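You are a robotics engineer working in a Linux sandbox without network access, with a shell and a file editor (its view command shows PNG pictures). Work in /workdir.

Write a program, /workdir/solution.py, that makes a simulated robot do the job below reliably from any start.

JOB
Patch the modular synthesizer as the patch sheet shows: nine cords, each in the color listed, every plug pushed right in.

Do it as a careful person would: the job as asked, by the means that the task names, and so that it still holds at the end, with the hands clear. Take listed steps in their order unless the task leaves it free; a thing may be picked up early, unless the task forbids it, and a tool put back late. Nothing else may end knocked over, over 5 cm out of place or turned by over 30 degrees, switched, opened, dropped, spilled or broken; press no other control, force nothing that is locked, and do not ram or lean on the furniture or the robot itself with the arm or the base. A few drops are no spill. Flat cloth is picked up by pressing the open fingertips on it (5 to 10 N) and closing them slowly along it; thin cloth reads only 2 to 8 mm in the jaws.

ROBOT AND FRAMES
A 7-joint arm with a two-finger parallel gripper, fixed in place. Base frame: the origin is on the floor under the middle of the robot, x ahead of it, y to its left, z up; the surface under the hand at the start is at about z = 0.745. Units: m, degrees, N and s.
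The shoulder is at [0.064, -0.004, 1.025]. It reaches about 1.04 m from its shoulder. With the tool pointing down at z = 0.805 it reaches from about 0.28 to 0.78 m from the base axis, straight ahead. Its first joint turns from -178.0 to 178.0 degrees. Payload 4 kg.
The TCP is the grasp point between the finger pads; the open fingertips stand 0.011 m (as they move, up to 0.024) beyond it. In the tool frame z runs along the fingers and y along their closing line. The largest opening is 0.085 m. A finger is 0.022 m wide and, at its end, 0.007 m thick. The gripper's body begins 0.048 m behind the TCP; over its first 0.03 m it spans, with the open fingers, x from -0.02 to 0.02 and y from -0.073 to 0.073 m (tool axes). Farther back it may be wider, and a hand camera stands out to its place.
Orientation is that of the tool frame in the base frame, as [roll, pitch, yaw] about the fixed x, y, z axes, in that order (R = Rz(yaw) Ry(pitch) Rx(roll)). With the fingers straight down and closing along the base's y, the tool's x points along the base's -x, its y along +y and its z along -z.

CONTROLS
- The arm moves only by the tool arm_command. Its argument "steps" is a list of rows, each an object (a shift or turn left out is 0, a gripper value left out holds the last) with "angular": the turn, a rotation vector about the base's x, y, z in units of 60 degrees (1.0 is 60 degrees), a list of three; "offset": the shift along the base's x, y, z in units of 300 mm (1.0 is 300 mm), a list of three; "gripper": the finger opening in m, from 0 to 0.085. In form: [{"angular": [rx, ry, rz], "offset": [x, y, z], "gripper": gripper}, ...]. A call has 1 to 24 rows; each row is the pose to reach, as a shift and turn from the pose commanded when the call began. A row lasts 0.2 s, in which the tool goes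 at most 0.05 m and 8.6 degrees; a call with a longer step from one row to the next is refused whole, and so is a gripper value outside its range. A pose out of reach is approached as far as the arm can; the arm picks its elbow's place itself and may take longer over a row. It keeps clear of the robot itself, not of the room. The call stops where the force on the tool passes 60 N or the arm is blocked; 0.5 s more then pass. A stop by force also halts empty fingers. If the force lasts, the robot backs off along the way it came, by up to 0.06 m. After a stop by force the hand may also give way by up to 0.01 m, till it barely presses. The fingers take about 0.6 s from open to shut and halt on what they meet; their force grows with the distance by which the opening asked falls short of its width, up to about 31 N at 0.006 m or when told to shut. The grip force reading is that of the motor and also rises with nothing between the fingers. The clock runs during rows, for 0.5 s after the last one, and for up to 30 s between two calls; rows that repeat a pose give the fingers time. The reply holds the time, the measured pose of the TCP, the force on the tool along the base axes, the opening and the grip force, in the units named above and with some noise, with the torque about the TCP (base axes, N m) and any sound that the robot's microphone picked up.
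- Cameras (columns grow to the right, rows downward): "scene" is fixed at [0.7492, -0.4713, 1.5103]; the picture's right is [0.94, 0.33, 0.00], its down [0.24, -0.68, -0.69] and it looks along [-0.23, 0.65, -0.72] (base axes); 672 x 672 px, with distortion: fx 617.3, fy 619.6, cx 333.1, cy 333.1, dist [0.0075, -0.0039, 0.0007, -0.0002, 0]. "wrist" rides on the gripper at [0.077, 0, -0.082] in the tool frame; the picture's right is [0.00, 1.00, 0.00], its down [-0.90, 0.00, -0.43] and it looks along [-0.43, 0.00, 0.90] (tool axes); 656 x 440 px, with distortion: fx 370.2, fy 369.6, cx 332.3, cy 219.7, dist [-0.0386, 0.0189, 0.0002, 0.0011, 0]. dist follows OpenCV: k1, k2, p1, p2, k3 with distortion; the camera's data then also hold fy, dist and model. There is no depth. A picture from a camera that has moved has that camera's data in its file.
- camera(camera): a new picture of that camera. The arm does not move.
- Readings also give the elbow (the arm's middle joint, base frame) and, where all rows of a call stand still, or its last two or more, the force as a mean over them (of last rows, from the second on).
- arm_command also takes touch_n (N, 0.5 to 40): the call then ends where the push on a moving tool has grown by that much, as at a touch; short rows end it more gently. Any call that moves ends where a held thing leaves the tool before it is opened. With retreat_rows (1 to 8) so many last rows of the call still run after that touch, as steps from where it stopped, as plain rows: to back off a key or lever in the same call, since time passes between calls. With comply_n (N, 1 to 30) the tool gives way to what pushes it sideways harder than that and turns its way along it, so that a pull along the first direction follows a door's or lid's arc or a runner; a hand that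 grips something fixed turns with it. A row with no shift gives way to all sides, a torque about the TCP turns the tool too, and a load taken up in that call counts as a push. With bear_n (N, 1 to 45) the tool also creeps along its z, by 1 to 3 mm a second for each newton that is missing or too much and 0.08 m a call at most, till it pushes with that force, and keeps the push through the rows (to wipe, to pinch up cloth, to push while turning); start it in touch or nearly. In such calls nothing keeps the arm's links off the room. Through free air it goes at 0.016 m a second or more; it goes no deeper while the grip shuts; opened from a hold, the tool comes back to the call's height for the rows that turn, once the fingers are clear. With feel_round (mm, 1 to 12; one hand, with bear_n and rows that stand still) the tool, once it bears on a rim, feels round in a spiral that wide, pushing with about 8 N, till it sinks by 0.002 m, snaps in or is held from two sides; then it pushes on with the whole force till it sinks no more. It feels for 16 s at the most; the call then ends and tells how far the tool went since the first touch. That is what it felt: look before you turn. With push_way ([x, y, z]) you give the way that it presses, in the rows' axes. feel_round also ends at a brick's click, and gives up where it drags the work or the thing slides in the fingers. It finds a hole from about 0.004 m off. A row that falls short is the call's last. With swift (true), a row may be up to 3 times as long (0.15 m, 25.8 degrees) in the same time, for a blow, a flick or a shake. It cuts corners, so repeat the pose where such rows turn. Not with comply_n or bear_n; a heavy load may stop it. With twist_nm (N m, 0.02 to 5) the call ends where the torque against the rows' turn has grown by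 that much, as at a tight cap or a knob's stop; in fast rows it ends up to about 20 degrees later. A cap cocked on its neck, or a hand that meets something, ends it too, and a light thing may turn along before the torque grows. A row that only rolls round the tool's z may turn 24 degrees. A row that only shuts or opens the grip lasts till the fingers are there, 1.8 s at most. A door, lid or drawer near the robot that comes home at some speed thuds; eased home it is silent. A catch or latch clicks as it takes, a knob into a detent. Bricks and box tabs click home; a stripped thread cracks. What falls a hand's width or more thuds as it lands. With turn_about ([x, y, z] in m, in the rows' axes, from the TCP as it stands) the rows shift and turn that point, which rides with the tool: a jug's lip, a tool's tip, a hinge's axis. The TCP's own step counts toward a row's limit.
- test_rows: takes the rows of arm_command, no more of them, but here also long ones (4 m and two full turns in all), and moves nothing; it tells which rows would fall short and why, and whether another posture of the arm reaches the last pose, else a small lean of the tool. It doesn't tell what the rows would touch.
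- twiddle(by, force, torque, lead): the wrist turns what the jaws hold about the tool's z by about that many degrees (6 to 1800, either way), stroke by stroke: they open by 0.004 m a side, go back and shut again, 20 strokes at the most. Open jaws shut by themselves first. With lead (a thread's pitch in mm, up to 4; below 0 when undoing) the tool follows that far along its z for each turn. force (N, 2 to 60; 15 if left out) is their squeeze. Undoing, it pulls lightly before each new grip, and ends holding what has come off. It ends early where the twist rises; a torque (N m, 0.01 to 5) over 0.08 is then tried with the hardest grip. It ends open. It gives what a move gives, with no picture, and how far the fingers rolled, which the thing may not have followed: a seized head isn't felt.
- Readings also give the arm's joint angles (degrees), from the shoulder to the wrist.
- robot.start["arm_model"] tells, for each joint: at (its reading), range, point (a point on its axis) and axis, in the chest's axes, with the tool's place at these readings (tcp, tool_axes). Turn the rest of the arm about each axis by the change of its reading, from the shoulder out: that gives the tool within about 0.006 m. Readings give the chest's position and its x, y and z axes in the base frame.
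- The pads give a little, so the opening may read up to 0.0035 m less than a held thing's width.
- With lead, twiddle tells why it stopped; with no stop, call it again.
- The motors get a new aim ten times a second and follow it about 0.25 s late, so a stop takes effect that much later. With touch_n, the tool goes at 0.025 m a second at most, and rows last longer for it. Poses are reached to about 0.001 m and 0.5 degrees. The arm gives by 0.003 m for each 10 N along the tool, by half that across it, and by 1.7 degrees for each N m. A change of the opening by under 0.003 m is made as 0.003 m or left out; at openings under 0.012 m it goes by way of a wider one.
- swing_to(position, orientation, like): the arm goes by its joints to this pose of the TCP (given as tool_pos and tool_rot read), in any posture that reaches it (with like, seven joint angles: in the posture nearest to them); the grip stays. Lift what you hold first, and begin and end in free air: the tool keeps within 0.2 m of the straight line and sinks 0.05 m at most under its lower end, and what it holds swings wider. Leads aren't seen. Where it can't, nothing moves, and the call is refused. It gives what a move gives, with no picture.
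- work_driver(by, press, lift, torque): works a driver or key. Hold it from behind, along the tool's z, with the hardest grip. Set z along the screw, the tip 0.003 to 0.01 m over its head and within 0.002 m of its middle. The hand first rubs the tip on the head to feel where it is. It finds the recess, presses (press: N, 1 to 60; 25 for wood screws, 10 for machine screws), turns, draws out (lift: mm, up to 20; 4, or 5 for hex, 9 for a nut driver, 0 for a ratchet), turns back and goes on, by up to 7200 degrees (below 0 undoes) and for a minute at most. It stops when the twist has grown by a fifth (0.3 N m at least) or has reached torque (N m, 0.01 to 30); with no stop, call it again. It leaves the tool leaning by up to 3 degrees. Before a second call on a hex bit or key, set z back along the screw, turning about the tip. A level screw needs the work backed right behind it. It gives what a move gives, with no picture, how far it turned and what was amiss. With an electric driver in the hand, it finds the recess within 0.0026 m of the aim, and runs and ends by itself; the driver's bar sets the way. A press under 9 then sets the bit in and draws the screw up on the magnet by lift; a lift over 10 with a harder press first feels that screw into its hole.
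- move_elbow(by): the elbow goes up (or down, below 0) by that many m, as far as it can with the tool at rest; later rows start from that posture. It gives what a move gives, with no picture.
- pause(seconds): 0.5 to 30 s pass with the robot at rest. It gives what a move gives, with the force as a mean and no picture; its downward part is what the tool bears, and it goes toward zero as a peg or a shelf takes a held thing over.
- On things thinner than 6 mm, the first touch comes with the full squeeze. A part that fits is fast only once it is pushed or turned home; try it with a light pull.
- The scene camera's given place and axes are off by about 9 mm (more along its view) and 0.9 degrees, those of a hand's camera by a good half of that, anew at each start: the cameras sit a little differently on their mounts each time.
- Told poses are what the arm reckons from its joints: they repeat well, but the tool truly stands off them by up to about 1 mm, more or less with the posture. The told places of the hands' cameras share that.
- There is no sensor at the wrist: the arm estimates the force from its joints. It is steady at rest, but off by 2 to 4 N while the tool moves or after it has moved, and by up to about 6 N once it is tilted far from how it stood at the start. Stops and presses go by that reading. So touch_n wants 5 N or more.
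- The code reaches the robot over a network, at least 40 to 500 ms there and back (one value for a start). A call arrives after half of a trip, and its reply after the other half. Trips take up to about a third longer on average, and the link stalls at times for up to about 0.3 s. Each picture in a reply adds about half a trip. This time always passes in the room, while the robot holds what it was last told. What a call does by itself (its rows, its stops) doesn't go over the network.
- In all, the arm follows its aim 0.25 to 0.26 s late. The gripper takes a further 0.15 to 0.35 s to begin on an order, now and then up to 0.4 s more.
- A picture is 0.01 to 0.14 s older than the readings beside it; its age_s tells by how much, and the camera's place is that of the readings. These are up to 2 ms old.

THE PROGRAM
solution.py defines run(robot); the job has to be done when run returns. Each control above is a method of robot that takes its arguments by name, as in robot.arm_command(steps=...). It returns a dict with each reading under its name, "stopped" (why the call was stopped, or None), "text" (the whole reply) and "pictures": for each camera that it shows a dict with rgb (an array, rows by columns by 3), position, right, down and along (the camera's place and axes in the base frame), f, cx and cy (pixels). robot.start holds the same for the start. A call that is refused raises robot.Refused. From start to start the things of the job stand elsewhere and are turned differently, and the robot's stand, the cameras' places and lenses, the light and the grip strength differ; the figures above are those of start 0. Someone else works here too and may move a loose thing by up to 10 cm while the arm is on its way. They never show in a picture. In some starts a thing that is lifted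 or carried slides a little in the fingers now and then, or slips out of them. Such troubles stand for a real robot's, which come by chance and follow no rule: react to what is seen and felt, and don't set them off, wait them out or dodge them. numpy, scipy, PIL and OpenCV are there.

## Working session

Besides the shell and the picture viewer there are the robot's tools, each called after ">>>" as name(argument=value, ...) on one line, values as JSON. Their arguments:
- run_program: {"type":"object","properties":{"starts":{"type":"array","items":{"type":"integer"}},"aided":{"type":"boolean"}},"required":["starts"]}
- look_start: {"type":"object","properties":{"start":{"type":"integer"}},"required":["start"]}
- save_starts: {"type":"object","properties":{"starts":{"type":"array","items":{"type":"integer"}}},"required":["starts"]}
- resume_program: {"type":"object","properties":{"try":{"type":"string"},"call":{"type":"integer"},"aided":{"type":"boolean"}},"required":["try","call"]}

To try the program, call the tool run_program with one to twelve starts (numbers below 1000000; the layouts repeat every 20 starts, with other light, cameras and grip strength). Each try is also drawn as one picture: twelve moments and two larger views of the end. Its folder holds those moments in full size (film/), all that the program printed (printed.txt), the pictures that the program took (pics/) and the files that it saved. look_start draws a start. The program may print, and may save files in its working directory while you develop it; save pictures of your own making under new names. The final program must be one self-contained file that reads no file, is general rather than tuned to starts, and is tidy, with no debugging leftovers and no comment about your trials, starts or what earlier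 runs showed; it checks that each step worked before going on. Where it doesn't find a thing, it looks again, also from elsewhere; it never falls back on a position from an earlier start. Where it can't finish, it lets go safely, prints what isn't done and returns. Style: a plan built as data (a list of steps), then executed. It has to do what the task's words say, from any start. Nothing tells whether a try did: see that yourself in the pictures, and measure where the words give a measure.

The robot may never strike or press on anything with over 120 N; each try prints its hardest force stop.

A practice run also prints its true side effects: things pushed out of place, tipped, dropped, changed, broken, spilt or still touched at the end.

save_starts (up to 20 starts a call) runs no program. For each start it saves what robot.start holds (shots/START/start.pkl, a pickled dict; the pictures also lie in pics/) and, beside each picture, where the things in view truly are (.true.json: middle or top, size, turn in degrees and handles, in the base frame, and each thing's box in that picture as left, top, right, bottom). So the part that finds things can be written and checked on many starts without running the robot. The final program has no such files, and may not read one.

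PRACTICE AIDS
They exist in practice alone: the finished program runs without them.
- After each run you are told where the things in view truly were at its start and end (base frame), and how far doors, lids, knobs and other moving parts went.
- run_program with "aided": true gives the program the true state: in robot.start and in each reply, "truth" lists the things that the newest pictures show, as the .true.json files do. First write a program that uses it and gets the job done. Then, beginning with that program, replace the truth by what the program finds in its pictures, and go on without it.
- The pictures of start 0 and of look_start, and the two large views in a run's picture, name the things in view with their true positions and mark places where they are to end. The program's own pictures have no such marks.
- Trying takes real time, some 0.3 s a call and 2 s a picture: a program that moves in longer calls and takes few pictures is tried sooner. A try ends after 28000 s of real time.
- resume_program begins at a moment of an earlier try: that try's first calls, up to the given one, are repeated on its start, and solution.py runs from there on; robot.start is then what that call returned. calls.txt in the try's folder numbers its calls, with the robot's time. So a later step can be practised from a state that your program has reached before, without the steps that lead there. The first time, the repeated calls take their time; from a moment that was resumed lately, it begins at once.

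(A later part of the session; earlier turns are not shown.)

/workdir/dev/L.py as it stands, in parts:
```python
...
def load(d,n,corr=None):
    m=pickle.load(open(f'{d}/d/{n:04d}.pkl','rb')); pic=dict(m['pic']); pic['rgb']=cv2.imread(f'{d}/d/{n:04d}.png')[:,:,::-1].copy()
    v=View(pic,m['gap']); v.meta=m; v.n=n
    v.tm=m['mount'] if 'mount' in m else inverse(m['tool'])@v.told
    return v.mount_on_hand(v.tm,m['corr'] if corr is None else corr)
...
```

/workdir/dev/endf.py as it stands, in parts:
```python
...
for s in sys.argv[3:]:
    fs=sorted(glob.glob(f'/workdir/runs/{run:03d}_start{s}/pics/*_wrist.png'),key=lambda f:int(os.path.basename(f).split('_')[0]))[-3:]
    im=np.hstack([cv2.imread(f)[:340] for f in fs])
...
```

View /workdir/runs/021_start100/film.png

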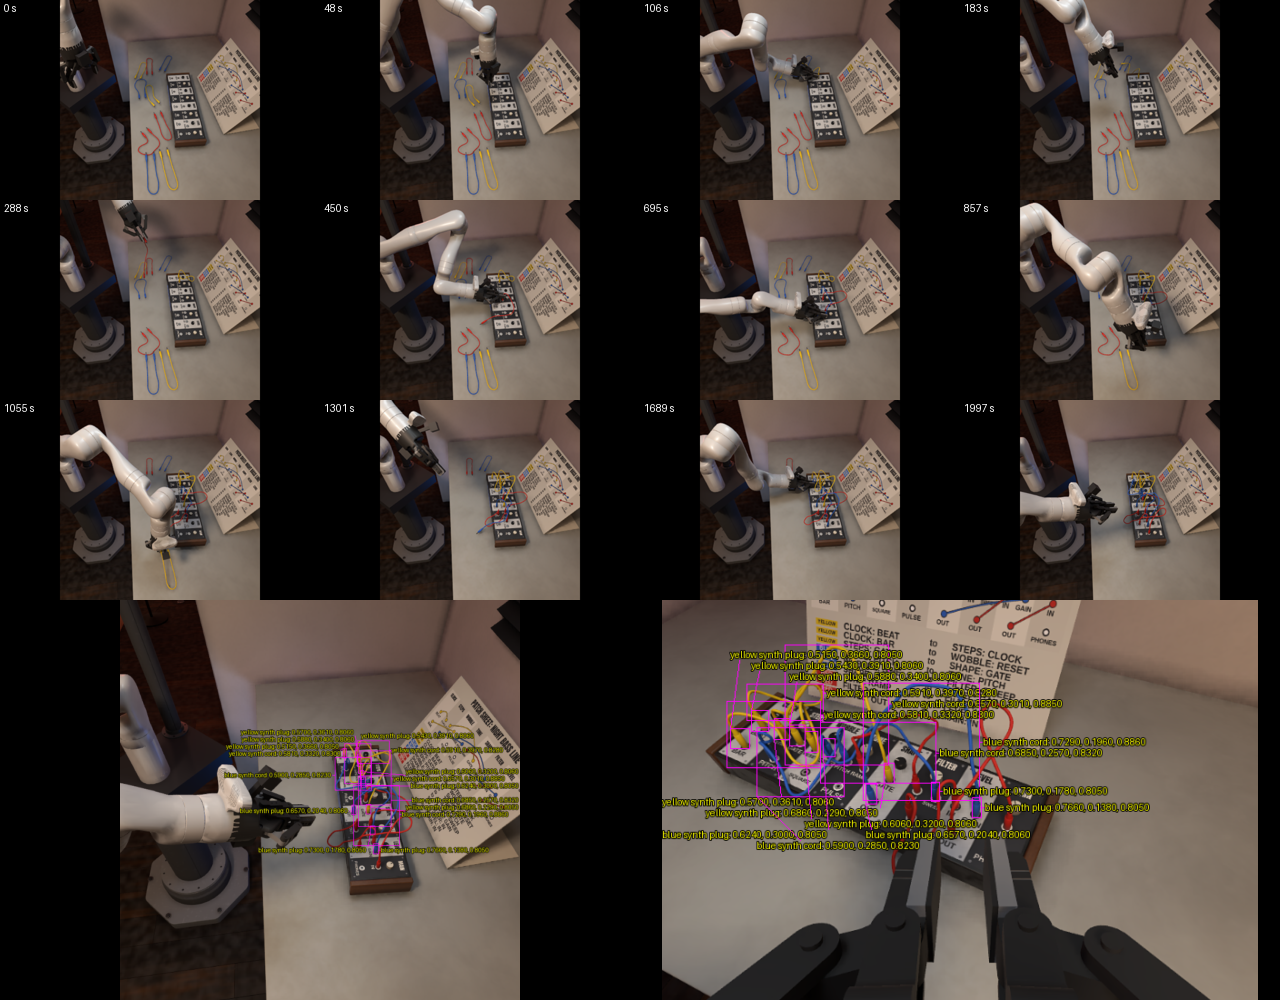

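```bash
cd /workdir && grep -n "^def \|^class \|    def " solution.py | sed -n 1,220p; tail -150 solution.py
```

```text
55:def list_jacks():
78:class Trouble(Exception):
84:def unit(v):
89:def norm(v):
93:def rotation(vector):
97:def rotation_vector(matrix):
101:def about(axis, degrees):
105:def angle_between(a, b):
109:def level(v):
113:def axes(z, x):
120:def pose(place, turn=np.eye(3), point=np.zeros(3)):
128:def apply(frame, points):
132:def inverse(frame):
136:def shifted(frame, by):
140:def small_pose(six):
144:def between(a, b, fractions):
154:def path_through(poses, step=0.04, turn=7.5):
165:def turning(a, b, long_way=False):
176:def joint_path(corners, step):
182:def block(xs, ys, zs):
186:def robust_fit(misfit, x, step, scales):
198:def finger_end(gap):
203:def hand_parts(gap, spare=0.012):
208:    def link(half, inner, outer, heights):
229:def hand_points(gap):
254:def sample(image, pixels):
263:def disc(radius):
267:class View:
270:    def __init__(self, picture, gap=None):
282:    def mount_on_hand(self, told_mount, correction):
293:    def place(self):
296:    def project(self, points, camera=None):
308:    def rays(self, pixels):
314:    def pixel_size(self, points):
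318:    def shows(self, pixels, margin=2):
325:    def masks(self):
331:    def cords(self):
334:    def field(self, colour):
346:def white_balanced(rgb):
354:def colour_masks(rgb):
368:def panel_edges():
394:def panel_pose(four):
398:def panel_numbers(panel):
402:def guess_panels(view, height):
430:class Edges:
437:    def misfit(self, view, frame, camera):
441:def match_edges(view, frame, points, tangents, normals, reach, on_hand=False):
459:def match_panel(view, panel, reach):
464:def fit_panel(views, panel, reaches):
468:    def misfit(x):
480:def find_panel(view, guesses=None):
490:def finger_edges(gap):
502:def search_seat(views, told_mount, correction):
516:def calibrate(views, panel, told_mount):
521:    def misfit(x):
547:class Plug:
553:    def at(self, along):
557:    def middle(self):
560:    def moved(self, frame):
564:def outline_table():
575:def outline(front, axis, eye):
585:def colour_depth(view, colour, points):
591:def plug_misfit(views, colour, front, axis):
604:def shows_plug(view, plug):
608:def lying_on(ground):
612:def fit_plug(views, plug, rests=()):
617:    def unpack(x):
621:    def misfit(x):
632:def sphere_directions(count):
638:def ridge_pixels(view, colour):
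645:def best_plugs(views, colour, seeds, scores, directions, limit, rests=(), views_needed=1):
670:def distinct(plugs):
679:def lying_plugs(view, colour, table):
694:def plugs_in_space(views, colour, wanted):
716:class Kinematics:
719:    def __init__(self, start):
727:    def forward(self, joints):
741:    def step(self, joints, goals, wish=None):
752:    def drift(self, joints):
758:    def margin(self, joints):
764:    def postures(self, goals):
782:    def track(self, joints, paths):
799:    def poses(self, joints):
803:    def lifted(self, joints, degrees):
808:class Arm:
811:    def __init__(self, robot):
820:    def note(self, reply):
831:    def steps(self, rows):
835:    def reaches(self, rows):
844:    def follow(self, rows, grip=None, **options):
857:    def move(self, *poses, step=0.04, turn=7.5, rest=0, grip=None, **options):
861:    def shift(self, by, **options):
864:    def grip(self, gap):
867:    def swing(self, goal, joints):
878:    def told_mount(self):
883:    def view_of(self, picture):
889:    def look(self):
898:    def would_show(self, tool, points):
902:    def scene(self):
909:def viewpoint(target, distance, sight, heading):
915:def leaning(direction, degrees):
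926:def trace(plug, toll, choices, others=()):
956:def bend_to_panel(views, plug, room):
961:    def sights(points):
964:    def toll(points):
981:class Room:
984:    def __init__(self, panel, plugged=()):
989:    def table(self):
993:    def right(self):
997:    def back(self):
1000:    def jack(self, name):
1003:    def spot(self, x, y, height=0.0):
1007:    def local(self, points):
1010:    def obstacles(self, arches):
1020:    def clearance(self, points, arches=False):
1031:    def in_sight(self, eye, point):
1035:    def ground(self, point):
1040:    def hand_clearance(self, poses, arches=False, touching=False):
1049:class Cord:
1057:class TableMap:
1060:    def __init__(self, room, views, low=(-0.64, -0.38), high=(0.64, 0.2), without=None):
1083:    def cells(self, points):
1086:    def draw(self, image, points, value, width):
1089:    def heights(self, plugs):
1097:    def in_the_way(self, heights, plug, grasps):
1105:    def room_left(self, cord):
1114:    def crowding(self, room_left, spot, direction):
1119:    def leads(self, colour, spacing=0.012):
1134:    def follow(self, plug, others):
1146:    def cords(self, plugs):
1153:def plugs_on_table(room, views, colours=COLOURS):
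1161:class Pilot:
1164:    def __init__(self, arm, room):
1167:    def raised(self, tool, height):
1170:    def outward(self, point):
1173:    def routes(self, start, goal):
1185:    def rows_to(self, goal, untwisted=True):
1194:    def swing_toward(self, goal):
1212:    def swing_high(self):
1221:    def travel(self, goal):
1233:    def approach(self, goal):
1237:    def look_at(self, target, distance, heading=None, lean=0, aside=0.0, suits=lambda tool: True):
1254:    def best_path(self, choices, tether=None):
1272:class Grasp:
1281:    def fits_jack(self):
1285:    def depth(self, plug, ground):
1290:    def tool(self, plug, depth):
1298:    def pose_for(self, plug, room):
1302:def possible_grasps(plug, room):
1313:def lead_grasps():
1319:def holding(held, axis, toward):
1324:def placing(held, tip, axis, toward):
1328:def spread(views, plug):
1334:def overhang(view, held):
1342:def settle(views, plug, room):
1370:class Landing:
1377:class Patcher:
1380:    def __init__(self, robot):
1396:    def find_synthesizer(self):
1424:    def survey(self, everywhere):
1439:    def refit_panel(self, views):
1451:    def sight_jack(self, jack):
1458:    def follow_panel(self, views):
1465:    def seen_bare(self, jack, views):
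1473:    def search(self, colour, target, distance, wanted):
1478:        def possible(points):
1489:    def lay_there(self, plug):
1493:    def may_be_tied(self, point, colour):
1499:    def failures_at(self, point, reach):
1504:    def best_grasp(self, plug, table_map=None, others=(), grasps=None):
1525:    def examine(self, plug, grasp):
1530:        def suits(tool):
1546:    def take(self, plug, grasp):
1565:    def pick_up(self, plug, tool, out, thinnest, thickest):
1580:    def carry(self, poses, step=0.025, rest=0):
1589:    def check_grip(self):
1594:    def put_down(self, places, tether=None):
1615:    def headings(self, held, jack):
1624:    def hover(self, jack, heading):
1636:    def insert(self, jack):
1662:    def back_off(self):
1666:    def step_down(self, plug, target, upright, gain, way=1):
1676:    def wiggle(self):
1682:    def feel_for_hole(self, target, heading, rim):
1700:    def press(self, plug, limit, travel):
1715:    def release(self):
1721:    def press_home(self, jack, place, heading):
1743:    def reach_for(self, jack):
1757:    def unplug(self, jack):
1786:    def spot_cost(self, room_left, spot, direction):
1791:    def landings(self, jack, cord):
1805:    def pinned_at(self, cord):
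1810:    def cord_cost(self, cord):
1822:    def choose_cord(self, colour, jack):
1833:    def first_end(self, colour, jack):
1851:    def find_dropped_cord(self, colour):
1861:    def choose_lead(self, colour):
1875:    def take_by_lead(self, colour):
1892:    def lay_clear(self, pinned=None):
1912:    def lay_cord(self, jack):
1927:    def ways_with_cord(self, jack, landing):
1949:    def find_free_end(self, jack):
1972:    def second_end(self, first, jack):
1977:        def tether(path):
2002:    def ways_with_free_end(self, jack):
2007:            def tilted(tip, degrees):
2018:    def patch(self, colour, first, second):
2027:    def check_plugs(self):
2038:    def stand_clear(self):
2041:    def take_back(self):
2053:    def recover(self):
2073:class Step:
2080:def make_plan():
2089:def execute(step, patcher):
2106:def run(robot):
                new = [plug for plug in new if all(norm(plug.middle - other.middle) > 0.008 for other in whole)]
            if len(seen) > 3 and len(new) == 1 and norm(new[0].middle - near) < 0.12:
                return new[0]
        return None

    def second_end(self, first, jack):
        """Plug the free end of the cord that is in the jack `first` into the other jack."""
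        room = self.room
        root = room.jack(first) + UP * (BARREL + RELIEF)

        def tether(path):
            return norm(path[:, :3, :3] @ self.held.at(-BARREL - RELIEF) + path[:, :3, 3] - root).max() < CORD_LENGTH - 0.035

        plug = self.find_free_end(first)
        grasp = plug and self.failures_at(plug.middle, 0.02) % 3 < 2 and self.best_grasp(plug)
        if not grasp:
            self.failed.append(self.free_ends.get(first, root))
            self.unplug(first)
            if self.lay_cord(first):
                self.insert(first)
            else:
                self.lay_clear()
            raise Trouble("the cord had to be laid anew")
        self.free_ends[first] = plug.middle
        legs = self.pilot.best_path(self.ways_with_free_end(jack), tether) if self.take(plug, grasp) else None
        if legs is None:
            landings = sorted(self.landings(first, self.cord), key=lambda landing: landing.cost + 10 * norm(landing.spot - plug.middle))
            self.free_ends[first] = self.put_down([(landing.spot - landing.outward * short, about(UP, turn) @ landing.outward)
                                                   for landing in landings[:2] for short in (0, 0.03) for turn in (0, 25, -25)], tether)
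            self.failed.append(plug.middle)
            raise Trouble("the free end had to be laid out anew")
        self.carry(legs[0], 0.02)
        self.carry(legs[1], 0.014)
        self.insert(jack)

    def ways_with_free_end(self, jack):
        """Ways to bring the held plug over the jack so that the slack of its cord falls to the back."""
        room, held, start = self.room, self.held, self.arm.aim
        place, choices = room.jack(jack), []
        for (cost, heading), tilt, height, long_way in itertools.product(self.headings(held, jack), (50, 30), (0.15, 0.11), (False, True)):
            def tilted(tip, degrees):
                return placing(held, tip, leaning(-heading, degrees), heading)

            lifted, over = self.pilot.raised(start, 0.15), tilted(place + UP * height, tilt)
            lower = [tilted(place + UP * 0.065 + heading * 0.015, tilt * 0.8), tilted(place + UP * 0.03, 0)]
            choices.append((cost + (50 - tilt) / 20 + 15 * (0.15 - height) + 3 * long_way,
                            [[lifted, *turning(lifted, over, long_way)], lower, [tilted(place - UP * PIN, 0)]]))
        return choices

    # ---- the steps of the plan

    def patch(self, colour, first, second):
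        """Join two jacks with a cord of this colour, going on from whichever end is in already."""
        plugged = self.room.plugged
        if first not in plugged and second not in plugged:
            self.first_end(colour, first)
        for done, jack in ((first, second), (second, first)):
            if jack not in plugged:
                self.second_end(done, jack)

    def check_plugs(self):
        """Look whether each plug still stands in its jack."""
        room = self.room
        views = [self.pilot.look_at(room.spot(x, -0.02, CASE_HEIGHT), 0.3, lean=35) for x in (-0.14, 0, 0.14)]
        gone = [jack for jack in room.plugged if self.seen_bare(jack, views)]
        for jack in gone:
            del room.plugged[jack]
            self.dropped = room.jack(jack)
        if gone:
            raise Trouble("no plug is seen in " + ", ".join(gone))

    def stand_clear(self):
        self.arm.move(self.pilot.raised(self.arm.aim, 0.28), grip=OPENING)

    def take_back(self):
        """Take the held plug back the way it came; where its cord hung free, lay that out from there, so that it forms no loop."""
        high = [k for k, tool in enumerate(self.trail) if apply(tool, PINCH)[2] > self.room.table + CARRY_HEIGHT - 0.035]
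        if high:
            self.arm.move(*self.trail[high[-1]:][::-1], step=0.018)
            del self.trail[high[-1] + 1:]
            with contextlib.suppress(Trouble):
                self.lay_clear()
        if self.held is not None:
            self.arm.move(*self.trail[::-1], step=0.018)
        self.dropped = apply(self.arm.pose, PINCH)

    def recover(self):
        """Put back what the hand holds and let go of it; then see whether the panel has been moved."""
        arm = self.arm
        if self.held is not None and arm.gap > 0.002 and self.trail:
            self.take_back()
        self.held, self.trail = None, []
        arm.grip(OPENING)
        if self.pilot:
            arm.move(shifted(arm.aim, -0.04 * arm.aim[:3, 2]), self.pilot.raised(shifted(arm.aim, -0.04 * arm.aim[:3, 2]), 0.12))
            view = self.pilot.look_at(self.room.spot(0, -0.07), 0.38)
            if view:
                self.follow_panel([view])


# ---------------------------------------------------------------- the plan

TIME_LIMIT = 7200   # seconds, after which no new attempt is begun


@dataclass
class Step:
    text: str
    skill: object
    arguments: tuple = ()
    attempts: int = 1


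def make_plan():
    plan = [Step("find the synthesizer", Patcher.find_synthesizer, attempts=3)]
    for line, backward in WORK_ORDER:
        colour, *jacks = PATCH_SHEET[line]
        first, second = jacks[::-1] if backward else jacks
        plan.append(Step(f"join {first} and {second} in {colour}", Patcher.patch, (colour, first, second), attempts=14))
    return plan + [Step("check the plugs", Patcher.check_plugs)]


def execute(step, patcher):
    """Carry out a step, with a recovery after each attempt that fails; tells whether it worked."""
    for _ in range(step.attempts):
        if patcher.arm.time > TIME_LIMIT:
            break
        try:
            step.skill(patcher, *step.arguments)
            return True
        except Exception as fault:
            print(f"{step.text}: {fault}")
        try:
            patcher.recover()
        except Exception as fault:
            print(f"recovery: {fault}")
    return False


def run(robot):
    patcher = Patcher(robot)
    first, *work = make_plan()
    undone = [first] + work
    if execute(first, patcher):
        for _ in range(2):
            undone = [step for step in work if not execute(step, patcher)]
            if not undone:
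                break
        patcher.stand_clear()
    print("not done: " + "; ".join(step.text for step in undone) if undone else "all nine cords are patched")
```

```bash
cd /workdir && for s in 100 103 105 109 110 111 114 115 118 119 102 107; do ls runs/021_start$s/pics/*_wrist.png | sed 's/.*\///;s/_wrist.png//' | sort -n | tail -5 | tr '\n' ' '; echo " <- $s"; done; cat $(ls runs/021_start103/pics/*_wrist.json | tail -1); ls shots | head -30
```

```text
1784 1811 1814 1816 1818  <- 100
1288 1307 1311 1313 1315  <- 103
1204 1220 1228 1230 1232  <- 105
1393 1417 1420 1422 1424  <- 109
1688 1711 1719 1721 1723  <- 110
1320 1336 1341 1343 1349  <- 111
1115 1133 1141 1143 1145  <- 114
1412 1438 1446 1448 1450  <- 115
1183 1201 1204 1207 1209  <- 118
1133 1150 1157 1159 1161  <- 119
1520 1538 1545 1547 1549  <- 102
1528 1545 1553 1555 1557  <- 107
{"position": [0.2912, -0.446, 0.937], "right": [-0.7081, -0.7061, 0.0004], "down": [-0.4684, 0.4694, -0.7486], "along": [0.5284, -0.5303, -0.6631], "f": 370.2, "cx": 332.3, "cy": 219.7, "fy": 369.6, "dist": [-0.0386, 0.0189, 0.0002, 0.0011, 0], "model": "radial", "age_s": 0.022}0
1
10
11
12
13
14
15
16
17
18
19
2
3
4
5
6
7
8
9
```

```bash
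cd /workdir && sed -n 250,632p solution.py; sed -n 805,905p solution.py; sed -n 1612,1785p solution.py
```

```text
# ---------------------------------------------------------------- pictures

def sample(image, pixels):
    """Bilinear values of an image at pixel places of any shape."""
    flat = np.asarray(pixels, np.float32).reshape(-1, 2)
    padded = np.zeros((len(flat) // 256 * 256 + 256, 2), np.float32)
    padded[:len(flat)] = flat
    values = cv2.remap(image, padded.reshape(-1, 256, 2), None, cv2.INTER_LINEAR, borderMode=cv2.BORDER_REPLICATE)
    return values.reshape(-1)[:len(flat)].reshape(np.shape(pixels)[:-1])


def disc(radius):
    return cv2.getStructuringElement(cv2.MORPH_ELLIPSE, (2 * radius + 1, 2 * radius + 1))


class View:
    """A picture with its camera."""

    def __init__(self, picture, gap=None):
        self.rgb = picture["rgb"]
        self.focal = np.array([picture["f"], picture.get("fy", picture["f"])], float)
        self.centre = np.array([picture["cx"], picture["cy"]], float)
        self.distortion = np.array(picture.get("dist", np.zeros(5)), float)
        turn = Rotation.from_matrix(np.column_stack([picture[k] for k in ("right", "down", "along")])).as_matrix()
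        self.told = self.camera = pose(np.array(picture["position"], float), turn)
        self.grey = cv2.cvtColor(self.rgb, cv2.COLOR_RGB2GRAY).astype(np.float32)
        self.gap, self.tool = gap, None
        self.hand = np.zeros(self.grey.shape, np.float32)
        self._masks, self._fields = None, {}

    def mount_on_hand(self, told_mount, correction):
        """Place a hand camera's view by the camera's true seat, and mark what the fingers hide."""
        self.camera = self.told @ small_pose(correction)
        self.tool = self.told @ inverse(told_mount)
        self.hand = np.zeros(self.grey.shape, np.float32)
        for part in hand_parts(self.gap, spare=0)[:9]:
            hull = cv2.convexHull(self.project(apply(self.tool, part)).astype(np.float32))
            cv2.fillConvexPoly(self.hand, np.round(hull).astype(np.int32), 1.0)
        return self

    @property
    def place(self):
        return self.camera[:3, 3]

    def project(self, points, camera=None):
        camera = self.camera if camera is None else camera
        local = (points - camera[:3, 3]) @ camera[:3, :3]
        depth = np.maximum(local[..., 2], 1e-4)
        x, y = np.clip(local[..., 0] / depth, -4, 4), np.clip(local[..., 1] / depth, -4, 4)
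        k1, k2, p1, p2, k3 = self.distortion
        r = np.minimum(x * x + y * y, 2.0)
        radial = 1 + r * (k1 + r * (k2 + r * k3))
        bent = np.stack([x * radial + 2 * p1 * x * y + p2 * (r + 2 * x * x),
                         y * radial + p1 * (r + 2 * y * y) + 2 * p2 * x * y], -1)
        return bent * self.focal + self.centre

    def rays(self, pixels):
        """Directions through pixels, scaled to unit depth."""
        matrix = np.array([[self.focal[0], 0, self.centre[0]], [0, self.focal[1], self.centre[1]], [0, 0, 1]])
        flat = cv2.undistortPoints(np.asarray(pixels, float).reshape(-1, 1, 2), matrix, self.distortion)[:, 0]
        return np.column_stack([flat, np.ones(len(flat))]) @ self.camera[:3, :3].T

    def pixel_size(self, points):
        """Metres per pixel at these points."""
        return np.maximum((points - self.place) @ self.camera[:3, 2], 1e-4) / self.focal[0]

    def shows(self, pixels, margin=2):
        """Which pixel places lie in the picture and are not behind the hand."""
        height, width = self.grey.shape
        inside = np.all((pixels >= margin) & (pixels <= np.array([width, height]) - 1 - margin), -1)
        return inside & (sample(self.hand, pixels) < 0.5)

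    @property
    def masks(self):
        if self._masks is None:
            self._masks = colour_masks(self.rgb)
        return self._masks

    @property
    def cords(self):
        return self.masks["yellow"] | self.masks["blue"] | self.masks["red"]

    def field(self, colour):
        """Signed distance in pixels to the outline of a colour, positive inside; other cords may cross it."""
        if colour not in self._fields:
            mask = self.masks[colour]
            mask = mask | (cv2.morphologyEx(mask, cv2.MORPH_CLOSE, disc(7)) & cv2.dilate(self.cords & ~mask, disc(1)))
            inner = cv2.distanceTransform(mask, cv2.DIST_L2, cv2.DIST_MASK_PRECISE)
            outer = cv2.distanceTransform(1 - mask, cv2.DIST_L2, cv2.DIST_MASK_PRECISE)
            signed = np.where(mask > 0, inner - 0.5, 0.5 - np.minimum(outer, 200)).astype(np.float32)
            self._fields[colour] = cv2.GaussianBlur(signed, (0, 0), 0.6)
        return self._fields[colour]


def white_balanced(rgb):
    """A picture without its colour cast: most of what is bright in it has the warm grey of the table."""
    pixels = rgb[::4, ::4].reshape(-1, 3) + 1.0
    pixels = pixels[pixels.min(1) > 0.5 * pixels.max(1)]
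    pixels = pixels[pixels[:, 1] > 0.6 * np.percentile(pixels[:, 1], 75)]
    return (rgb * ([1.06, 1.0, 0.94] / np.median(pixels / pixels[:, 1:2], 0))).astype(np.float32)


def colour_masks(rgb):
    """Where a picture shows the yellow, blue and red of the cords."""
    hue, saturation, value = cv2.split(cv2.cvtColor(cv2.GaussianBlur(white_balanced(rgb), (0, 0), 0.6), cv2.COLOR_RGB2HSV))
    chroma = saturation * value
    masks = {
        "yellow": (hue > 36) & (hue < 70) & (saturation > 0.55) & (chroma > 22),
        "blue": (hue > 205) & (hue < 240) & (saturation > 0.42) & (chroma > 22),
        "red": ((hue < 13) | (hue > 345)) & (saturation > 0.55) & (chroma > 25),
    }
    return {name: cv2.morphologyEx(mask.astype(np.uint8), cv2.MORPH_CLOSE, disc(1)) for name, mask in masks.items()}


# ---------------------------------------------------------------- finding the panel

def panel_edges():
    """Points on the printed edges of the panel, their normals from dark to light, and which are straight."""
    points, normals = [], []
    half = MODULE_WIDTH / 2 - 0.0003
    for x in MODULE_X[::2]:
        for side in (-1, 1):
            for y in np.linspace(PANEL_FRONT + 0.004, PANEL_BACK - 0.004, 25):
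                points.append([x + side * half, y, 0])
                normals.append(-side * X)
        for y, normal in ((PANEL_FRONT, Y), (PANEL_BACK, -Y)):
            for shift in np.linspace(-0.016, 0.016, 9):
                points.append([x + shift, y, 0])
                normals.append(normal)
    straight = len(points)
    for jack in JACKS.values():
        light = np.floor(jack[0] / MODULE_WIDTH) % 2 == 0
        for angle in np.linspace(0, 2 * np.pi, 16, endpoint=False):
            out = np.array([np.cos(angle), np.sin(angle), 0])
            points.append(jack * [1, 1, 0] + RING_RADIUS * out)
            normals.append(out if light else -out)
    return np.array(points), np.array(normals), np.arange(len(points)) < straight


EDGE_POINTS, EDGE_NORMALS, EDGE_STRAIGHT = panel_edges()


def panel_pose(four):
    return pose(four[:3], rotation(UP * four[3]))


def panel_numbers(panel):
    return np.append(panel[:3, 3], np.arctan2(panel[1, 0], panel[0, 0]))


def guess_panels(view, height):
    """Likely poses of the panel, from its stripes in a picture laid flat at the panel's height."""
    cell, reach, half = 0.005, 220, 46
    xs = np.arange(-reach, reach + 1) * cell
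    grid = np.stack([*np.meshgrid(xs, xs), np.full((len(xs), len(xs)), height)], -1)
    pixels = view.project(grid)
    flat = cv2.GaussianBlur(np.log(sample(view.grey, pixels) + 15), (0, 0), 1)
    flat = np.tanh((flat - cv2.GaussianBlur(flat, (0, 0), 8)) / 0.25) * view.shows(pixels)
    local = grid[reach - half:reach + half + 1, reach - half:reach + half + 1]
    places = grid[half:-half, half:-half]
    found = []
    for yaw in np.radians(np.arange(-180, 180, 2.0)):
        turn = rotation(UP * yaw)
        x, y = local @ turn[:, 0], local @ turn[:, 1]
        inside = (np.abs(x) < 4 * MODULE_WIDTH) & (y > PANEL_FRONT) & (y < PANEL_BACK)
        stripes = np.where(np.floor(x / MODULE_WIDTH) % 2 == 0, 1, -1) * inside / inside.sum()
        match = cv2.matchTemplate(flat.astype(np.float32), stripes.astype(np.float32), cv2.TM_CCORR)
        match[places @ turn[:, 1] < 0.15] = -1
        best = np.unravel_index(match.argmax(), match.shape)
        found.append((match[best], np.append(places[best], yaw)))
    guesses = []
    for score, four in sorted(found, key=lambda item: -item[0]):
        if score > 0.2 and all(norm(four[:2] - other[:2]) > 0.04 for other in guesses):
            guesses.append(four)
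    return [panel_pose(four) for four in guesses[:3]]


@dataclass
class Edges:
    """Points in space that were matched to edges in a picture."""
    points: np.ndarray
    pixels: np.ndarray
    normals: np.ndarray
    sought: int

    def misfit(self, view, frame, camera):
        return np.sum((view.project(apply(frame, self.points), camera) - self.pixels) * self.normals, 1)


def match_edges(view, frame, points, tangents, normals, reach, on_hand=False):
    """Find edges that go from dark to light along their normals, within `reach` of where they are expected."""
    offsets = np.linspace(-reach, reach, 25)
    pixels = view.project(apply(frame, points[:, None] + offsets[:, None] * normals[:, None]))
    free = (on_hand | view.shows(pixels).all(1)) & (sample(view.cords.astype(np.float32), pixels).max(1) < 0.3)
    profile = sample(view.grey, pixels) + 10
    slope = np.gradient(cv2.GaussianBlur(profile, (5, 1), 1), axis=1)
    peak = np.clip(slope.argmax(1), 2, len(offsets) - 3)
    rows = np.arange(len(points))
    before, at, after = (slope[rows, peak + k] for k in (-1, 0, 1))
    fine = np.clip(0.5 * (after - before) / np.maximum(2 * at - before - after, 1e-6), -1, 1)
    rise = profile[rows, np.minimum(peak + 5, 24)] / profile[rows, np.maximum(peak - 5, 0)]
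    good = free & (rise > 1.25) & (at >= slope.max(1))
    found = pixels[rows, peak] + fine[:, None] * (pixels[rows, peak + 1] - pixels[rows, peak - 1]) / 2
    across = unit((view.project(apply(frame, points + 1e-3 * tangents)) - pixels[:, 12])[:, ::-1] * [1, -1])
    return Edges(points[good], found[good], across[good], free.sum())


def match_panel(view, panel, reach):
    use = EDGE_STRAIGHT | (reach < 0.0035)
    return match_edges(view, panel, EDGE_POINTS[use], np.cross(UP, EDGE_NORMALS[use]), EDGE_NORMALS[use], reach)


def fit_panel(views, panel, reaches):
    """Fit the panel's pose to views; also gives the share of its visible edges that agree."""
    first = numbers = panel_numbers(panel)

    def misfit(x):
        return np.concatenate([edges.misfit(view, panel_pose(x), view.camera) for view, edges in zip(views, matches)])

    for reach in reaches:
        matches = [match_panel(view, panel_pose(numbers), reach) for view in views]
        if sum(len(edges.points) for edges in matches) < 30:
            return panel, 0.0
        numbers = robust_fit(lambda x: np.append(misfit(x), np.tile((x - first) * [2, 2, 40, 0.5], 8)),
                             numbers, 1e-5, max(0.4, reach * 300) * np.array([4, 2, 1, 1]))
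    return panel_pose(numbers), np.sum(np.abs(misfit(numbers)) < 0.9) / sum(edges.sought for edges in matches)


def find_panel(view, guesses=None):
    """The best fit of the panel to one view, and its share of agreeing edges; the stripes repeat, so neighbours are tried."""
    guesses = guess_panels(view, TABLE_Z + CASE_HEIGHT) if guesses is None else guesses
    fits = [fit_panel([view], shifted(guess, guess[:3, 0] * 2 * MODULE_WIDTH * k), (0.012, 0.006, 0.003))
            for guess in guesses for k in (0, -1, 1)]
    return max(fits, key=lambda fit: fit[1], default=(None, 0.0))


# ---------------------------------------------------------------- the hand camera's seat

def finger_edges(gap):
    """Points on the outline of the fingertips as the hand camera sees it, their tangents and outward normals."""
    near, far, inner, end = 0.0087, -0.0108, gap / 2 + 0.0001, finger_end(gap)
    edges = []
    for side in (1, -1):
        edges += [([near, side * (inner + k), end], Y, unit(X + UP)) for k in np.linspace(0.0015, 0.0055, 6)]
        edges += [([near, side * (inner + 0.0071), end - k], UP, side * Y) for k in np.linspace(0.001, 0.004, 3)]
        edges += [([k, side * inner, end], X, -side * Y) for k in np.linspace(-0.009, 0.007, 6)]
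        edges += [([far, side * inner, end - k], UP, -side * Y) for k in np.linspace(0.002, 0.012, 4)]
    return [np.array(column, float) for column in zip(*edges)]


def search_seat(views, told_mount, correction):
    """The shift of the hand camera with which the fingers best cover their place in the pictures."""
    shifts = block(np.linspace(-0.016, 0.016, 27), np.linspace(-0.016, 0.016, 27), correction[2] + np.linspace(-0.008, 0.008, 9))
    seat = told_mount @ small_pose(np.append(np.zeros(3), correction[3:]))
    scores = 0.0
    for view in views:
        points, _, normals = finger_edges(view.gap)
        light = np.log(cv2.GaussianBlur(view.grey, (0, 0), 1.5) + 10)
        places = points - (shifts @ told_mount[:3, :3].T)[:, None]
        outside, inside = (sample(light, view.project(places + k * normals, seat)) for k in (0.001, -0.001))
        scores = scores + np.clip(outside - inside, -0.3, 0.5).sum(1)
    return shifts[scores.argmax()]


def calibrate(views, panel, told_mount):
    """The panel's pose and the hand camera's correction, from the panel's print and the fingers' outline."""
    first = numbers = np.append(panel_numbers(panel), np.zeros(6))
    first[2] = TABLE_Z + CASE_HEIGHT

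    def misfit(x):
        correction = small_pose(x[4:])
        parts = [0.5 * edges.misfit(view, panel_pose(x), view.told @ correction) for view, edges in zip(views, printed)]
        parts += [edges.misfit(view, np.eye(4), told_mount @ correction) for view, edges in zip(views, fingers)]
        return np.concatenate(parts + [np.tile((x - first) * ([1, 1, 100, 0.2] + [5] * 3 + [4] * 3), 8)])

    for panel_reach, finger_reach in ((0.012, 0), (0.006, 0), (0.003, 0), (0.003, 0.002), (0.0015, 0.001)):
        for view in views:
            view.mount_on_hand(told_mount, numbers[4:])
        printed, fingers = [match_panel(view, panel_pose(numbers), panel_reach) for view in views], []
        if finger_reach > 0.001:
            numbers = np.concatenate([numbers[:4], search_seat(views[:3], told_mount, numbers[4:]), numbers[7:]])
        if finger_reach:
            fingers = [match_edges(view.mount_on_hand(told_mount, numbers[4:]), view.tool, *finger_edges(view.gap), finger_reach, True)
                       for view in views]
        numbers = robust_fit(misfit, numbers, 1e-5, max(0.4, panel_reach * 150) * np.array([16, 4, 2, 1, 1]))
    for view in views:
        view.mount_on_hand(told_mount, numbers[4:])
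    agreeing = [np.mean(np.abs(edges.misfit(view, view.tool, view.camera)) < 1) * len(edges.points) / max(edges.sought, 1)
                for view, edges in zip(views, fingers) if len(edges.points)]
    return panel_pose(numbers), numbers[4:], np.median(agreeing or [0])


# ---------------------------------------------------------------- finding plugs
< truncated lines 296-345 >
...y([-0.004, -0.012, -0.021, -0.03, -0.039])[:, None] * axis[..., None, :]
    for view in views:
        depth, shown = colour_depth(view, colour, outline(front, axis, view.place))
        inner, _ = colour_depth(view, colour, spine)
        error = np.minimum(np.abs(depth), 0.002).mean(-1) + np.clip(0.0005 - inner, 0, 0.002).mean(-1)
        seen = shown.mean(-1) > 0.9
        total, count = total + error * seen, count + seen
    return np.where(count > 0, total / np.maximum(count, 1), 1.0), count


def shows_plug(view, plug):
    return view.shows(view.project(outline(plug.front, plug.axis, view.place))).mean() > 0.9


def lying_on(ground):
    return [(0.0, ground + BARREL_RADIUS), (-BARREL, ground + BARREL_RADIUS)]


def fit_plug(views, plug, rests=()):
    """Fit a plug to the views that show it; `rests` are places along it whose heights are known."""
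    views = [view for view in views if shows_plug(view, plug)]
    across = axes(plug.axis, np.roll(plug.axis, 1) * [1, -1, 1] + 1e-3)[:, :2]

    def unpack(x):
        axis = unit(plug.axis + across @ x[3:] / 20)
        return plug.middle + x[:3] / 1000 + axis * BARREL / 2, axis

    def misfit(x):
        front, axis = unpack(x)
        parts = [colour_depth(view, plug.colour, outline(front, axis, view.place))[0] * 1000 for view in views]
        parts += [np.full(12, (front[2] + along * axis[2] - height) * 1000) for along, height in rests]
        return np.concatenate(parts + [x * 0.03])

    x = robust_fit(misfit, np.zeros(5), 0.1, (0.8, 0.5, 0.3, 0.3, 0.3, 0.3))
    front, axis = unpack(x)
    return Plug(plug.colour, front, axis, float(plug_misfit(views, plug.colour, front, axis)[0]))


def sphere_directions(count):
        return joints + np.eye(7)[1] * np.copysign(np.radians(degrees), self.forward(joints[None])[2][0, 2, 1])


class Arm:
    """The robot's controls, in terms of poses."""

    def __init__(self, robot):
        self.robot = robot
        start = robot.start
        self.kinematics = Kinematics(start)
        self.bias, self.snapped = np.eye(4), False
        self.note(robot.start)
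        self.aim = self.pose
        self.mounts, self.correction, self.view = [], np.zeros(6), None

    def note(self, reply):
        """Take in a reply's readings; tells whether the move was done in full."""
        self.reading = pose(np.array(reply["tool_pos"]), Rotation.from_euler("xyz", reply["tool_rot"], degrees=True).as_matrix())
        self.pose = self.reading @ self.bias
        self.snapped |= "snap" in reply["text"]
        self.time = reply["time"]
        self.joints = np.radians(reply["joint angles"])
        self.gap = reply["finger_gap"]
        self.force = np.array(reply["wrist_force"])
        return not reply["stopped"] and "out of reach" not in reply["text"]

    def steps(self, rows):
        return [{"offset": ((row[:3, 3] - self.aim[:3, 3]) / 0.3).tolist(),
                 "angular": (np.degrees(rotation_vector(row[:3, :3] @ self.aim[:3, :3].T)) / 60).tolist()} for row in rows]

    def reaches(self, rows):
        """Whether the robot itself finds these rows within its reach."""
        picked = np.unique(np.linspace(0, len(rows) - 1, 24).round().astype(int))
        try:
            text = self.robot.test_rows(steps=self.steps(rows[picked]))["text"]
        except self.robot.Refused:
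            return True
        return "fall short" not in text

    def follow(self, rows, grip=None, **options):
        """Go through the rows; tells whether all were reached."""
        for first in range(0, len(rows), 24):
            part = rows[first:first + 24]
            steps = self.steps(part)
            if grip is not None:
                steps[0]["gripper"] = float(grip)
            done = self.note(self.robot.arm_command(steps=steps, **options))
            self.aim = part[-1] if done else self.pose
            if not done:
                return False
        return True

    def move(self, *poses, step=0.04, turn=7.5, rest=0, grip=None, **options):
        rows = path_through([self.aim, *poses], step, turn)
        return self.follow(np.concatenate([rows] + [rows[-1:]] * rest), grip, **options)

    def shift(self, by, **options):
        return self.move(shifted(self.aim, by), **options)

    def grip(self, gap):
        self.follow([self.aim], gap)

    def swing(self, goal, joints):
        try:
            done = self.note(self.robot.swing_to(
                position=goal[:3, 3].tolist(), orientation=Rotation.from_matrix(goal[:3, :3]).as_euler("xyz", degrees=True).tolist(),
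                like=np.degrees(joints).tolist()))
        except self.robot.Refused:
            return False
        self.aim = self.pose
        return done

    @property
    def told_mount(self):
        """The hand camera's pose in the tool frame, as the robot tells it."""
        mean = np.mean(self.mounts, 0)
        return pose(mean[:3, 3], Rotation.from_matrix(mean[:3, :3]).as_matrix())

    def view_of(self, picture):
        view = View(picture, self.gap)
        if not self.correction.any():
            self.mounts.append(inverse(self.reading) @ view.told)
        return view.mount_on_hand(self.told_mount, self.correction)

    def look(self):
        """A view from the hand. It tells the tool's pose best, so later moves count from it."""
        reply = self.robot.camera(camera="wrist")
        self.snapped |= "snap" in reply["text"]
        view = self.view = self.view_of(reply["pictures"]["wrist"])
        self.aim = self.pose = view.tool
        self.bias = inverse(self.reading) @ view.tool
        return view

    def would_show(self, tool, points):
        """Whether the hand camera would show these points from a pose, past the fingers as they stood in the last view."""
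        return self.view.shows(self.view.project(points, tool @ inverse(self.view.tool) @ self.view.camera), 10).all()

    def scene(self):
        return View(self.robot.camera(camera="scene")["pictures"]["scene"])



    # ---- plugging in

    def headings(self, held, jack):
        """Directions from which the hand can put a held plug into a jack, each with its cost."""
        room = Room(self.room.panel, {name: colour for name, colour in self.room.plugged.items() if name != jack})
        headings = [about(UP, angle) @ room.back for angle in HEADINGS]
        homes = [placing(held, room.jack(jack) - UP * PIN, -UP, heading) for heading in headings]
        clearances = room.hand_clearance(homes, touching=True)
        return [(abs(angle) / 12 + max(0.008 - clearance, 0) * 400, heading)
                for angle, heading, clearance in zip(HEADINGS, headings, clearances) if clearance > 0.002]

    def hover(self, jack, heading):
        """Lower the held plug to just over a jack; gives where the jack is and where the pin is to be aimed."""
        place, shift = self.room.jack(jack), np.inf
        for height in (0.016, 0.007):
            self.carry([placing(self.held, place + UP * height, -UP, heading)], 0.008, rest=1)
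            place = self.sight_jack(jack)
            shift = min(shift, overhang(self.arm.view, self.held))
        if shift > MOST_OVERHANG and not self.failures_at(place, 0.005):
            self.failed.append(place)
            raise Trouble("the plug has moved in the fingers")
        return place, place + heading * 0.8 * shift * (0.0018 < shift < MOST_OVERHANG)

    def insert(self, jack):
        """Put the held plug, which stands upright over the jack, in; then let go of it."""
        arm, room = self.arm, self.room
        heading, surface = level(arm.aim[:3, 2]), None
        place, aim = self.hover(jack, heading)
        for ahead, aside in SEARCH:
            target = aim + (heading * ahead + np.cross(heading, UP) * aside) / 1000 - UP * (surface or 0)
            depth, give = self.feel_for_hole(target, heading, 0.0024 if surface is None else 0.0018)
            if depth > 0.007:
                break
            surface = depth if surface is None else surface + min(depth, 0)
            self.carry([placing(self.held, target + UP * (0.004 - min(depth, 0)), -UP, heading)], 0.004)
        else:
            raise Trouble("the pin does not find the jack")
        self.press(self.held, 20, PIN + 0.0012 - depth)
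        if not arm.snapped and give < 0.0018:
            raise Trouble("the pin has met no jack, so the plug has turned in the fingers")
        room.plugged[jack], self.held = self.held.colour, None
        self.release()
        pressed = arm.snapped or self.press_home(jack, place, heading)
        self.back_off()
        if not arm.snapped and (not pressed or self.seen_bare(jack, [arm.look()])):
            del room.plugged[jack]
            self.dropped = place
            raise Trouble("the plug does not stand in the jack")

    def back_off(self):
        aim = self.arm.aim
        self.arm.move(shifted(aim, -0.035 * aim[:3, 2]), shifted(aim, -0.07 * aim[:3, 2] + 0.03 * UP), step=0.018)

    def step_down(self, plug, target, upright, gain, way=1):
        """Lower a held plug by 2 mm, keeping it upright over the target although the arm gives and drifts under the load."""
        arm = self.arm
        tip, aimed = apply(arm.pose, plug.at(PIN)), apply(arm.aim, plug.at(PIN))
        drift = arm.kinematics.drift(arm.joints) * 0.8 * (way * (tip[2] - aimed[2]) > 0.0015)
        turn = rotation(0.7 * rotation_vector(upright @ arm.pose[:3, :3].T)) @ arm.aim[:3, :3]
        arm.move(pose(aimed + gain * (target - tip) * [1, 1, 0] - (UP + drift) * 0.002 * way, turn, plug.at(PIN)))
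        tip, aimed = apply(arm.pose, plug.at(PIN)), apply(arm.aim, plug.at(PIN))
        return target[2] - tip[2], tip[2] - aimed[2]

    def wiggle(self):
        """Circle a little under the load, which frees a pin that binds in its jack."""
        angles = np.linspace(0, 2 * np.pi, 9)
        circle = [shifted(self.arm.aim, 0.0025 * np.array([np.cos(angle), np.sin(angle), 0])) for angle in angles]
        self.arm.follow(circle + [self.arm.aim])

    def feel_for_hole(self, target, heading, rim):
        """Lower the held plug until it stops or is well in; only past `rim` is it pushed with some force.

        Gives the depth of its tip and how far the arm gives under the load.
        """
        arm, upright = self.arm, holding(self.held, -UP, heading)
        arm.snapped, self.unloaded = False, arm.force[2]
        for _ in range(25):
            depth, give = self.step_down(self.held, target, upright, 0.45)
            self.check_grip()
            if depth < 0.005 and arm.gap < min(self.width - 0.0003, 2 * BARREL_RADIUS):
                raise Trouble("the plug gives way in the fingers")
            if depth > 0.007 or give > (0.0028 if depth < rim else 0.0105):
                break
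            if give > 0.007:
                self.wiggle()
        return depth, give

    def press(self, plug, limit, travel):
        """Push a gripped plug down until it snaps in, the load passes `limit` or the hand has gone `travel`; gives the highest load."""
        arm, gap, highest = self.arm, self.arm.gap, 0.0
        target, upright = apply(arm.pose, plug.at(PIN)), holding(plug, -UP, level(arm.pose[:3, 2]))
        for _ in range(40):
            depth, _ = self.step_down(plug, target, upright, 0.45)
            highest = max(highest, arm.force[2] - self.unloaded)
            if arm.snapped or depth > travel or abs(arm.gap - gap) > 0.002:
                break
            if highest > 12:
                self.wiggle()
            if arm.snapped or highest > limit:
                break
        return highest

    def release(self):
        """Take the load off a plug in its jack, and open the fingers."""
        self.arm.move(self.arm.pose, step=0.005)
        self.arm.grip(OPENING)
        self.arm.look()

    def press_home(self, jack, place, heading):
        """Push a plug right in with the fingers closed on its strain relief, so that they bear on the barrel's rim.

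        Tells whether it has snapped in or at least stood firm under a load.
        """
        arm, turn, firm = self.arm, axes(leaning(heading, 74), UP), False
        for standing_out in (0.003, 0.0065, 0.0):
            plug = Plug(self.room.plugged[jack], place + UP * standing_out, -UP)
            tool = pose(plug.at(-BARREL - 0.002) + heading * 0.007, turn, np.array([-FINGER_HALF_WIDTH, 0, FINGER_END]))
            arm.move(shifted(arm.aim, UP * 0.004), tool, step=0.008, turn=4, rest=1)
            arm.look()
            arm.move(tool, rest=1)
            arm.grip(0.0)
            self.unloaded, gap, load = arm.force[2], arm.gap, 0.0
            if 0.003 < gap < THICKEST_GRIP:
                load = self.press(plug.moved(inverse(arm.pose)), 42, 0.012)
            self.release()
            if arm.snapped or load > 42:
                return True
            firm |= load > 15
        return firm

    def reach_for(self, jack):
        """Bring the open hand before the plug in a jack; gives the plug as it will be held, and the hand's heading."""
        room = self.room
        plug = Plug(room.plugged[jack], room.jack(jack), -UP)
        held, ways = plug.moved(inverse(Grasp(-room.back, 68, 1, 0).tool(plug, 0.0065))), []
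        for cost, heading in self.headings(held, jack):
            home = placing(held, plug.at(PIN), -UP, heading)
            before = shifted(home, -0.04 * home[:3, 2] + 0.01 * UP)
            ways.append((cost + max(20 - self.arm.kinematics.postures([home, before])[1].min(), 0) / 4, before, heading))
        for _, before, heading in sorted(ways, key=lambda way: way[0])[:3]:
            if self.pilot.travel(before):
                return held, heading
        raise Trouble("the plug cannot be reached to be pulled out")

    def unplug(self, jack):
        """Pull the plug out of a jack, and keep hold of it."""
        arm, room = self.arm, self.room
        held, heading = self.reach_for(jack)
        place = self.sight_jack(jack)
        arm.move(placing(held, place - UP * PIN, -UP, heading), step=0.01, rest=1)
        arm.grip(0.0)
        rest, low = arm.force[2], arm.pose[2, 3]
        for _ in range(25):
            self.step_down(held, place, holding(held, -UP, heading), 0.45, -1)
            if arm.gap < 0.007 or arm.pose[2, 3] - low > PIN + 0.003 or rest - arm.force[2] > 30:
                break
            if rest - arm.force[2] > 8:
                self.wiggle()
        if arm.gap < 0.007 or arm.pose[2, 3] - low < PIN:
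            self.release()
            arm.snapped = False
            self.press_home(jack, place, heading)
            self.back_off()
            raise Trouble("the plug does not come out")
        del room.plugged[jack]
        self.held, self.width, self.trail = held, arm.gap, []
        self.carry([shifted(arm.pose, UP * 0.02)], 0.012)
        arm.shift(UP * 0.01 - heading * 0.09, step=0.012)
        self.check_grip()
        self.trail = [arm.aim]

    # ---- the first end of a cord
```

```bash
cd /workdir && ls dev; sed -n 1396,1470p solution.py; python - <<'E'
import json,glob
f=glob.glob('/workdir/shots/3/pics/*scene*.true.json')[0]
d=json.load(open(f)); print(type(d)); print(json.dumps(d)[:900])
E
```

```text
L.py
build.py
checker.py
ctx.sh
e.py
e1.py
e10.py
e11.py
e2.py
e3.py
e4.py
e5.py
e6.py
e7.py
e8.py
e9.py
ed.py
endf.py
endr.py
endv.py
final_021.py
fit1.py
gw.py
hand0.py
hand1.py
ikid.py
ins.py
lib0.py
lib1.py
m.py
mm.py
mont.py
p1.py
p17.py
p18.py
p19.py
p20.py
p21.py
p22.py
p23.py
panel0.py
prof.py
rep.sh
s853.pkl
scenepanels.pkl
t1.py
t10.py
t11.py
t12.py
t13.py
t14.py
t15.py
t16.py
t17.py
t18.py
t2.py
t3.py
t30.py
t31.py
t32.py
t33.py
t34.py
t35.py
t36.py
t37.py
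t38.py
t39.py
t4.py
t40.py
t41.py
t42.py
t43.py
t44.py
t45.py
t46.py
t47.py
t48.py
t49.py
t5.py
t50.py
t51.py
t52.py
t53.py
t54.py
t55.py
t56.py
t57.py
t58.py
t59.py
t6.py
t60.py
t61.py
t62.py
t63.py
t64.py
t7.py
t70.py
t71.py
t72.py
t73.py
t74.py
t8.py
t9.py
t_panel.py
z.py
zz.py
    def find_synthesizer(self):
        """Find the panel, and how the hand camera truly sits."""
        arm = self.arm
        start_view = arm.look()
        panel, share = find_panel(arm.scene())
        if panel is None:
            raise Trouble("the synthesizer is not in the scene picture")
        panel[2, 3] = TABLE_Z + CASE_HEIGHT
        room = self.room = Room(panel)
        self.pilot = Pilot(arm, room)
        views = []
        for x, y in ((-0.06, -0.05), (0.06, -0.08), (-0.15, -0.08)):
            views.append(self.pilot.look_at(room.spot(x, y), 0.38))
            panel, share = find_panel(views[-1]) if views[-1] else (None, 0)
            if share > 0.7:
                break
        else:
            raise Trouble("the hand camera does not find the panel")
        room.panel = panel
        for x, y, distance, turn, lean in ((-0.13, 0.0, 0.2, -20, 10), (0.08, 0.0, 0.22, 25, 0), (0.16, -0.06, 0.32, 0, 0)):
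            views.append(self.pilot.look_at(room.spot(x, y, CASE_HEIGHT), distance, about(UP, turn) @ room.back, lean))
        views = [start_view] + [view for view in views if view]
        panel, correction, fingers = calibrate(views, panel, arm.told_mount)
        share = np.median([fit_panel([view], panel, (0.003, 0.0015))[1] for view in views[1:]])
        if share < 0.7 or fingers < 0.35:
            raise Trouble("the pictures of the panel and the fingers do not agree")
        room.panel, arm.correction = panel, correction

    def survey(self, everywhere):
        """Map the loose cords; places where none lay before are left out, unless `everywhere` is set."""
        room = self.room
        known = np.concatenate([cord.path for cord in self.cords]) if self.cords and not everywhere else None
        spots = [room.spot(x, y) for x, y in STATIONS]
        if known is not None:
            nearest = set(norm(known[:, None] - np.array(spots)).argmin(1))
            spots = [spot for k, spot in enumerate(spots) if k in nearest or k in (2, 3)]
        if (self.arm.pose[:3, 3] - room.panel[:3, 3]) @ room.right > 0:
            spots.reverse()
        views = [view for view in (self.pilot.look_at(spot, 0.34) for spot in spots) if view]
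        self.follow_panel(views)
        self.map, self.loose = TableMap(room, views), plugs_on_table(room, views)
        self.cords = self.map.cords(self.loose)

    def refit_panel(self, views):
        """The panel's pose as these views give it, and how well they agree with it; a small move of the case is followed."""
        room, fits = self.room, []
        for reaches in ((), (0.006,), (0.012, 0.006)):
            fits.append(fit_panel(views, room.panel, reaches + (0.003, 0.0015)))
            if fits[-1][1] > 0.8:
                break
        panel, share = max(fits, key=lambda fit: fit[1])
        if share > 0.6 and norm(panel[:2, 3] - room.panel[:2, 3]) > 0.002:
            room.panel = shifted(panel, UP * (room.panel[2, 3] - panel[2, 3]))
        return panel, share

    def sight_jack(self, jack):
        """Where a jack is, by a new view."""
        panel, share = self.refit_panel([self.arm.look()])
        if share < 0.4:
            raise Trouble("the panel is not where it was")
        return apply(panel, JACKS[jack])

    def follow_panel(self, views):
        """Find the panel anew if it has been moved."""
        if views and self.refit_panel(views)[1] < 0.5:
            panel, share = max((find_panel(view) for view in views), key=lambda fit: fit[1])
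            if share > 0.6:
                self.room.panel = fit_panel(views, panel, (0.003, 0.0015))[0]

    def seen_bare(self, jack, views):
        """Whether a view shows nothing standing in a jack, and none shows its plug; other cords may hide it."""
        barrel = self.room.jack(jack) + np.outer(np.linspace(0.002, 0.022, 11), UP)
        views = [view for view in views if view and view.shows(view.project(barrel)).all()]
        own = [np.mean(colour_depth(view, self.room.plugged[jack], barrel)[0] > 0) for view in views]
        covered = [np.mean(sample(view.cords.astype(np.float32), view.project(barrel)) > 0.5) for view in views]
<class 'dict'>
{"time_s": 0.0, "things": [{"name": "yellow synth cord", "centre": [0.391, -0.208, 0.747], "corners": [[0.449, -0.199, 0.747], [0.441, -0.172, 0.747], [0.317, -0.218, 0.75], [0.33, -0.252, 0.749]], "top_z": 0.75, "box": [257, 235, 281, 283]}, {"name": "yellow synth plug", "centre": [0.297, -0.226, 0.75], "size": [0.009, 0.009, 0.047], "yaw": 79.0, "tilt": 91, "foot_top_z": [0.745, 0.755], "box": [255, 282, 260, 301]}, {"name": "yellow synth plug", "centre": [0.31, -0.26, 0.75], "size": [0.009, 0.009, 0.047], "yaw": 36.0, "tilt": 92, "foot_top_z": [0.745, 0.756], "box": [274, 282, 280, 301]}, {"name": "yellow synth cord", "centre": [0.312, -0.37, 0.748], "corners": [[0.368, -0.35, 0.747], [0.355, -0.325, 0.747], [0.241, -0.394, 0.75], [0.26, -0.424, 0.75]], "top_z": 0.75, "box": [316, 282, 353, 337]}, {"name": "yellow synth plug", "centre": [0.223, -0.405, 0.75], "size": [0.009, 0.009, 0.
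```

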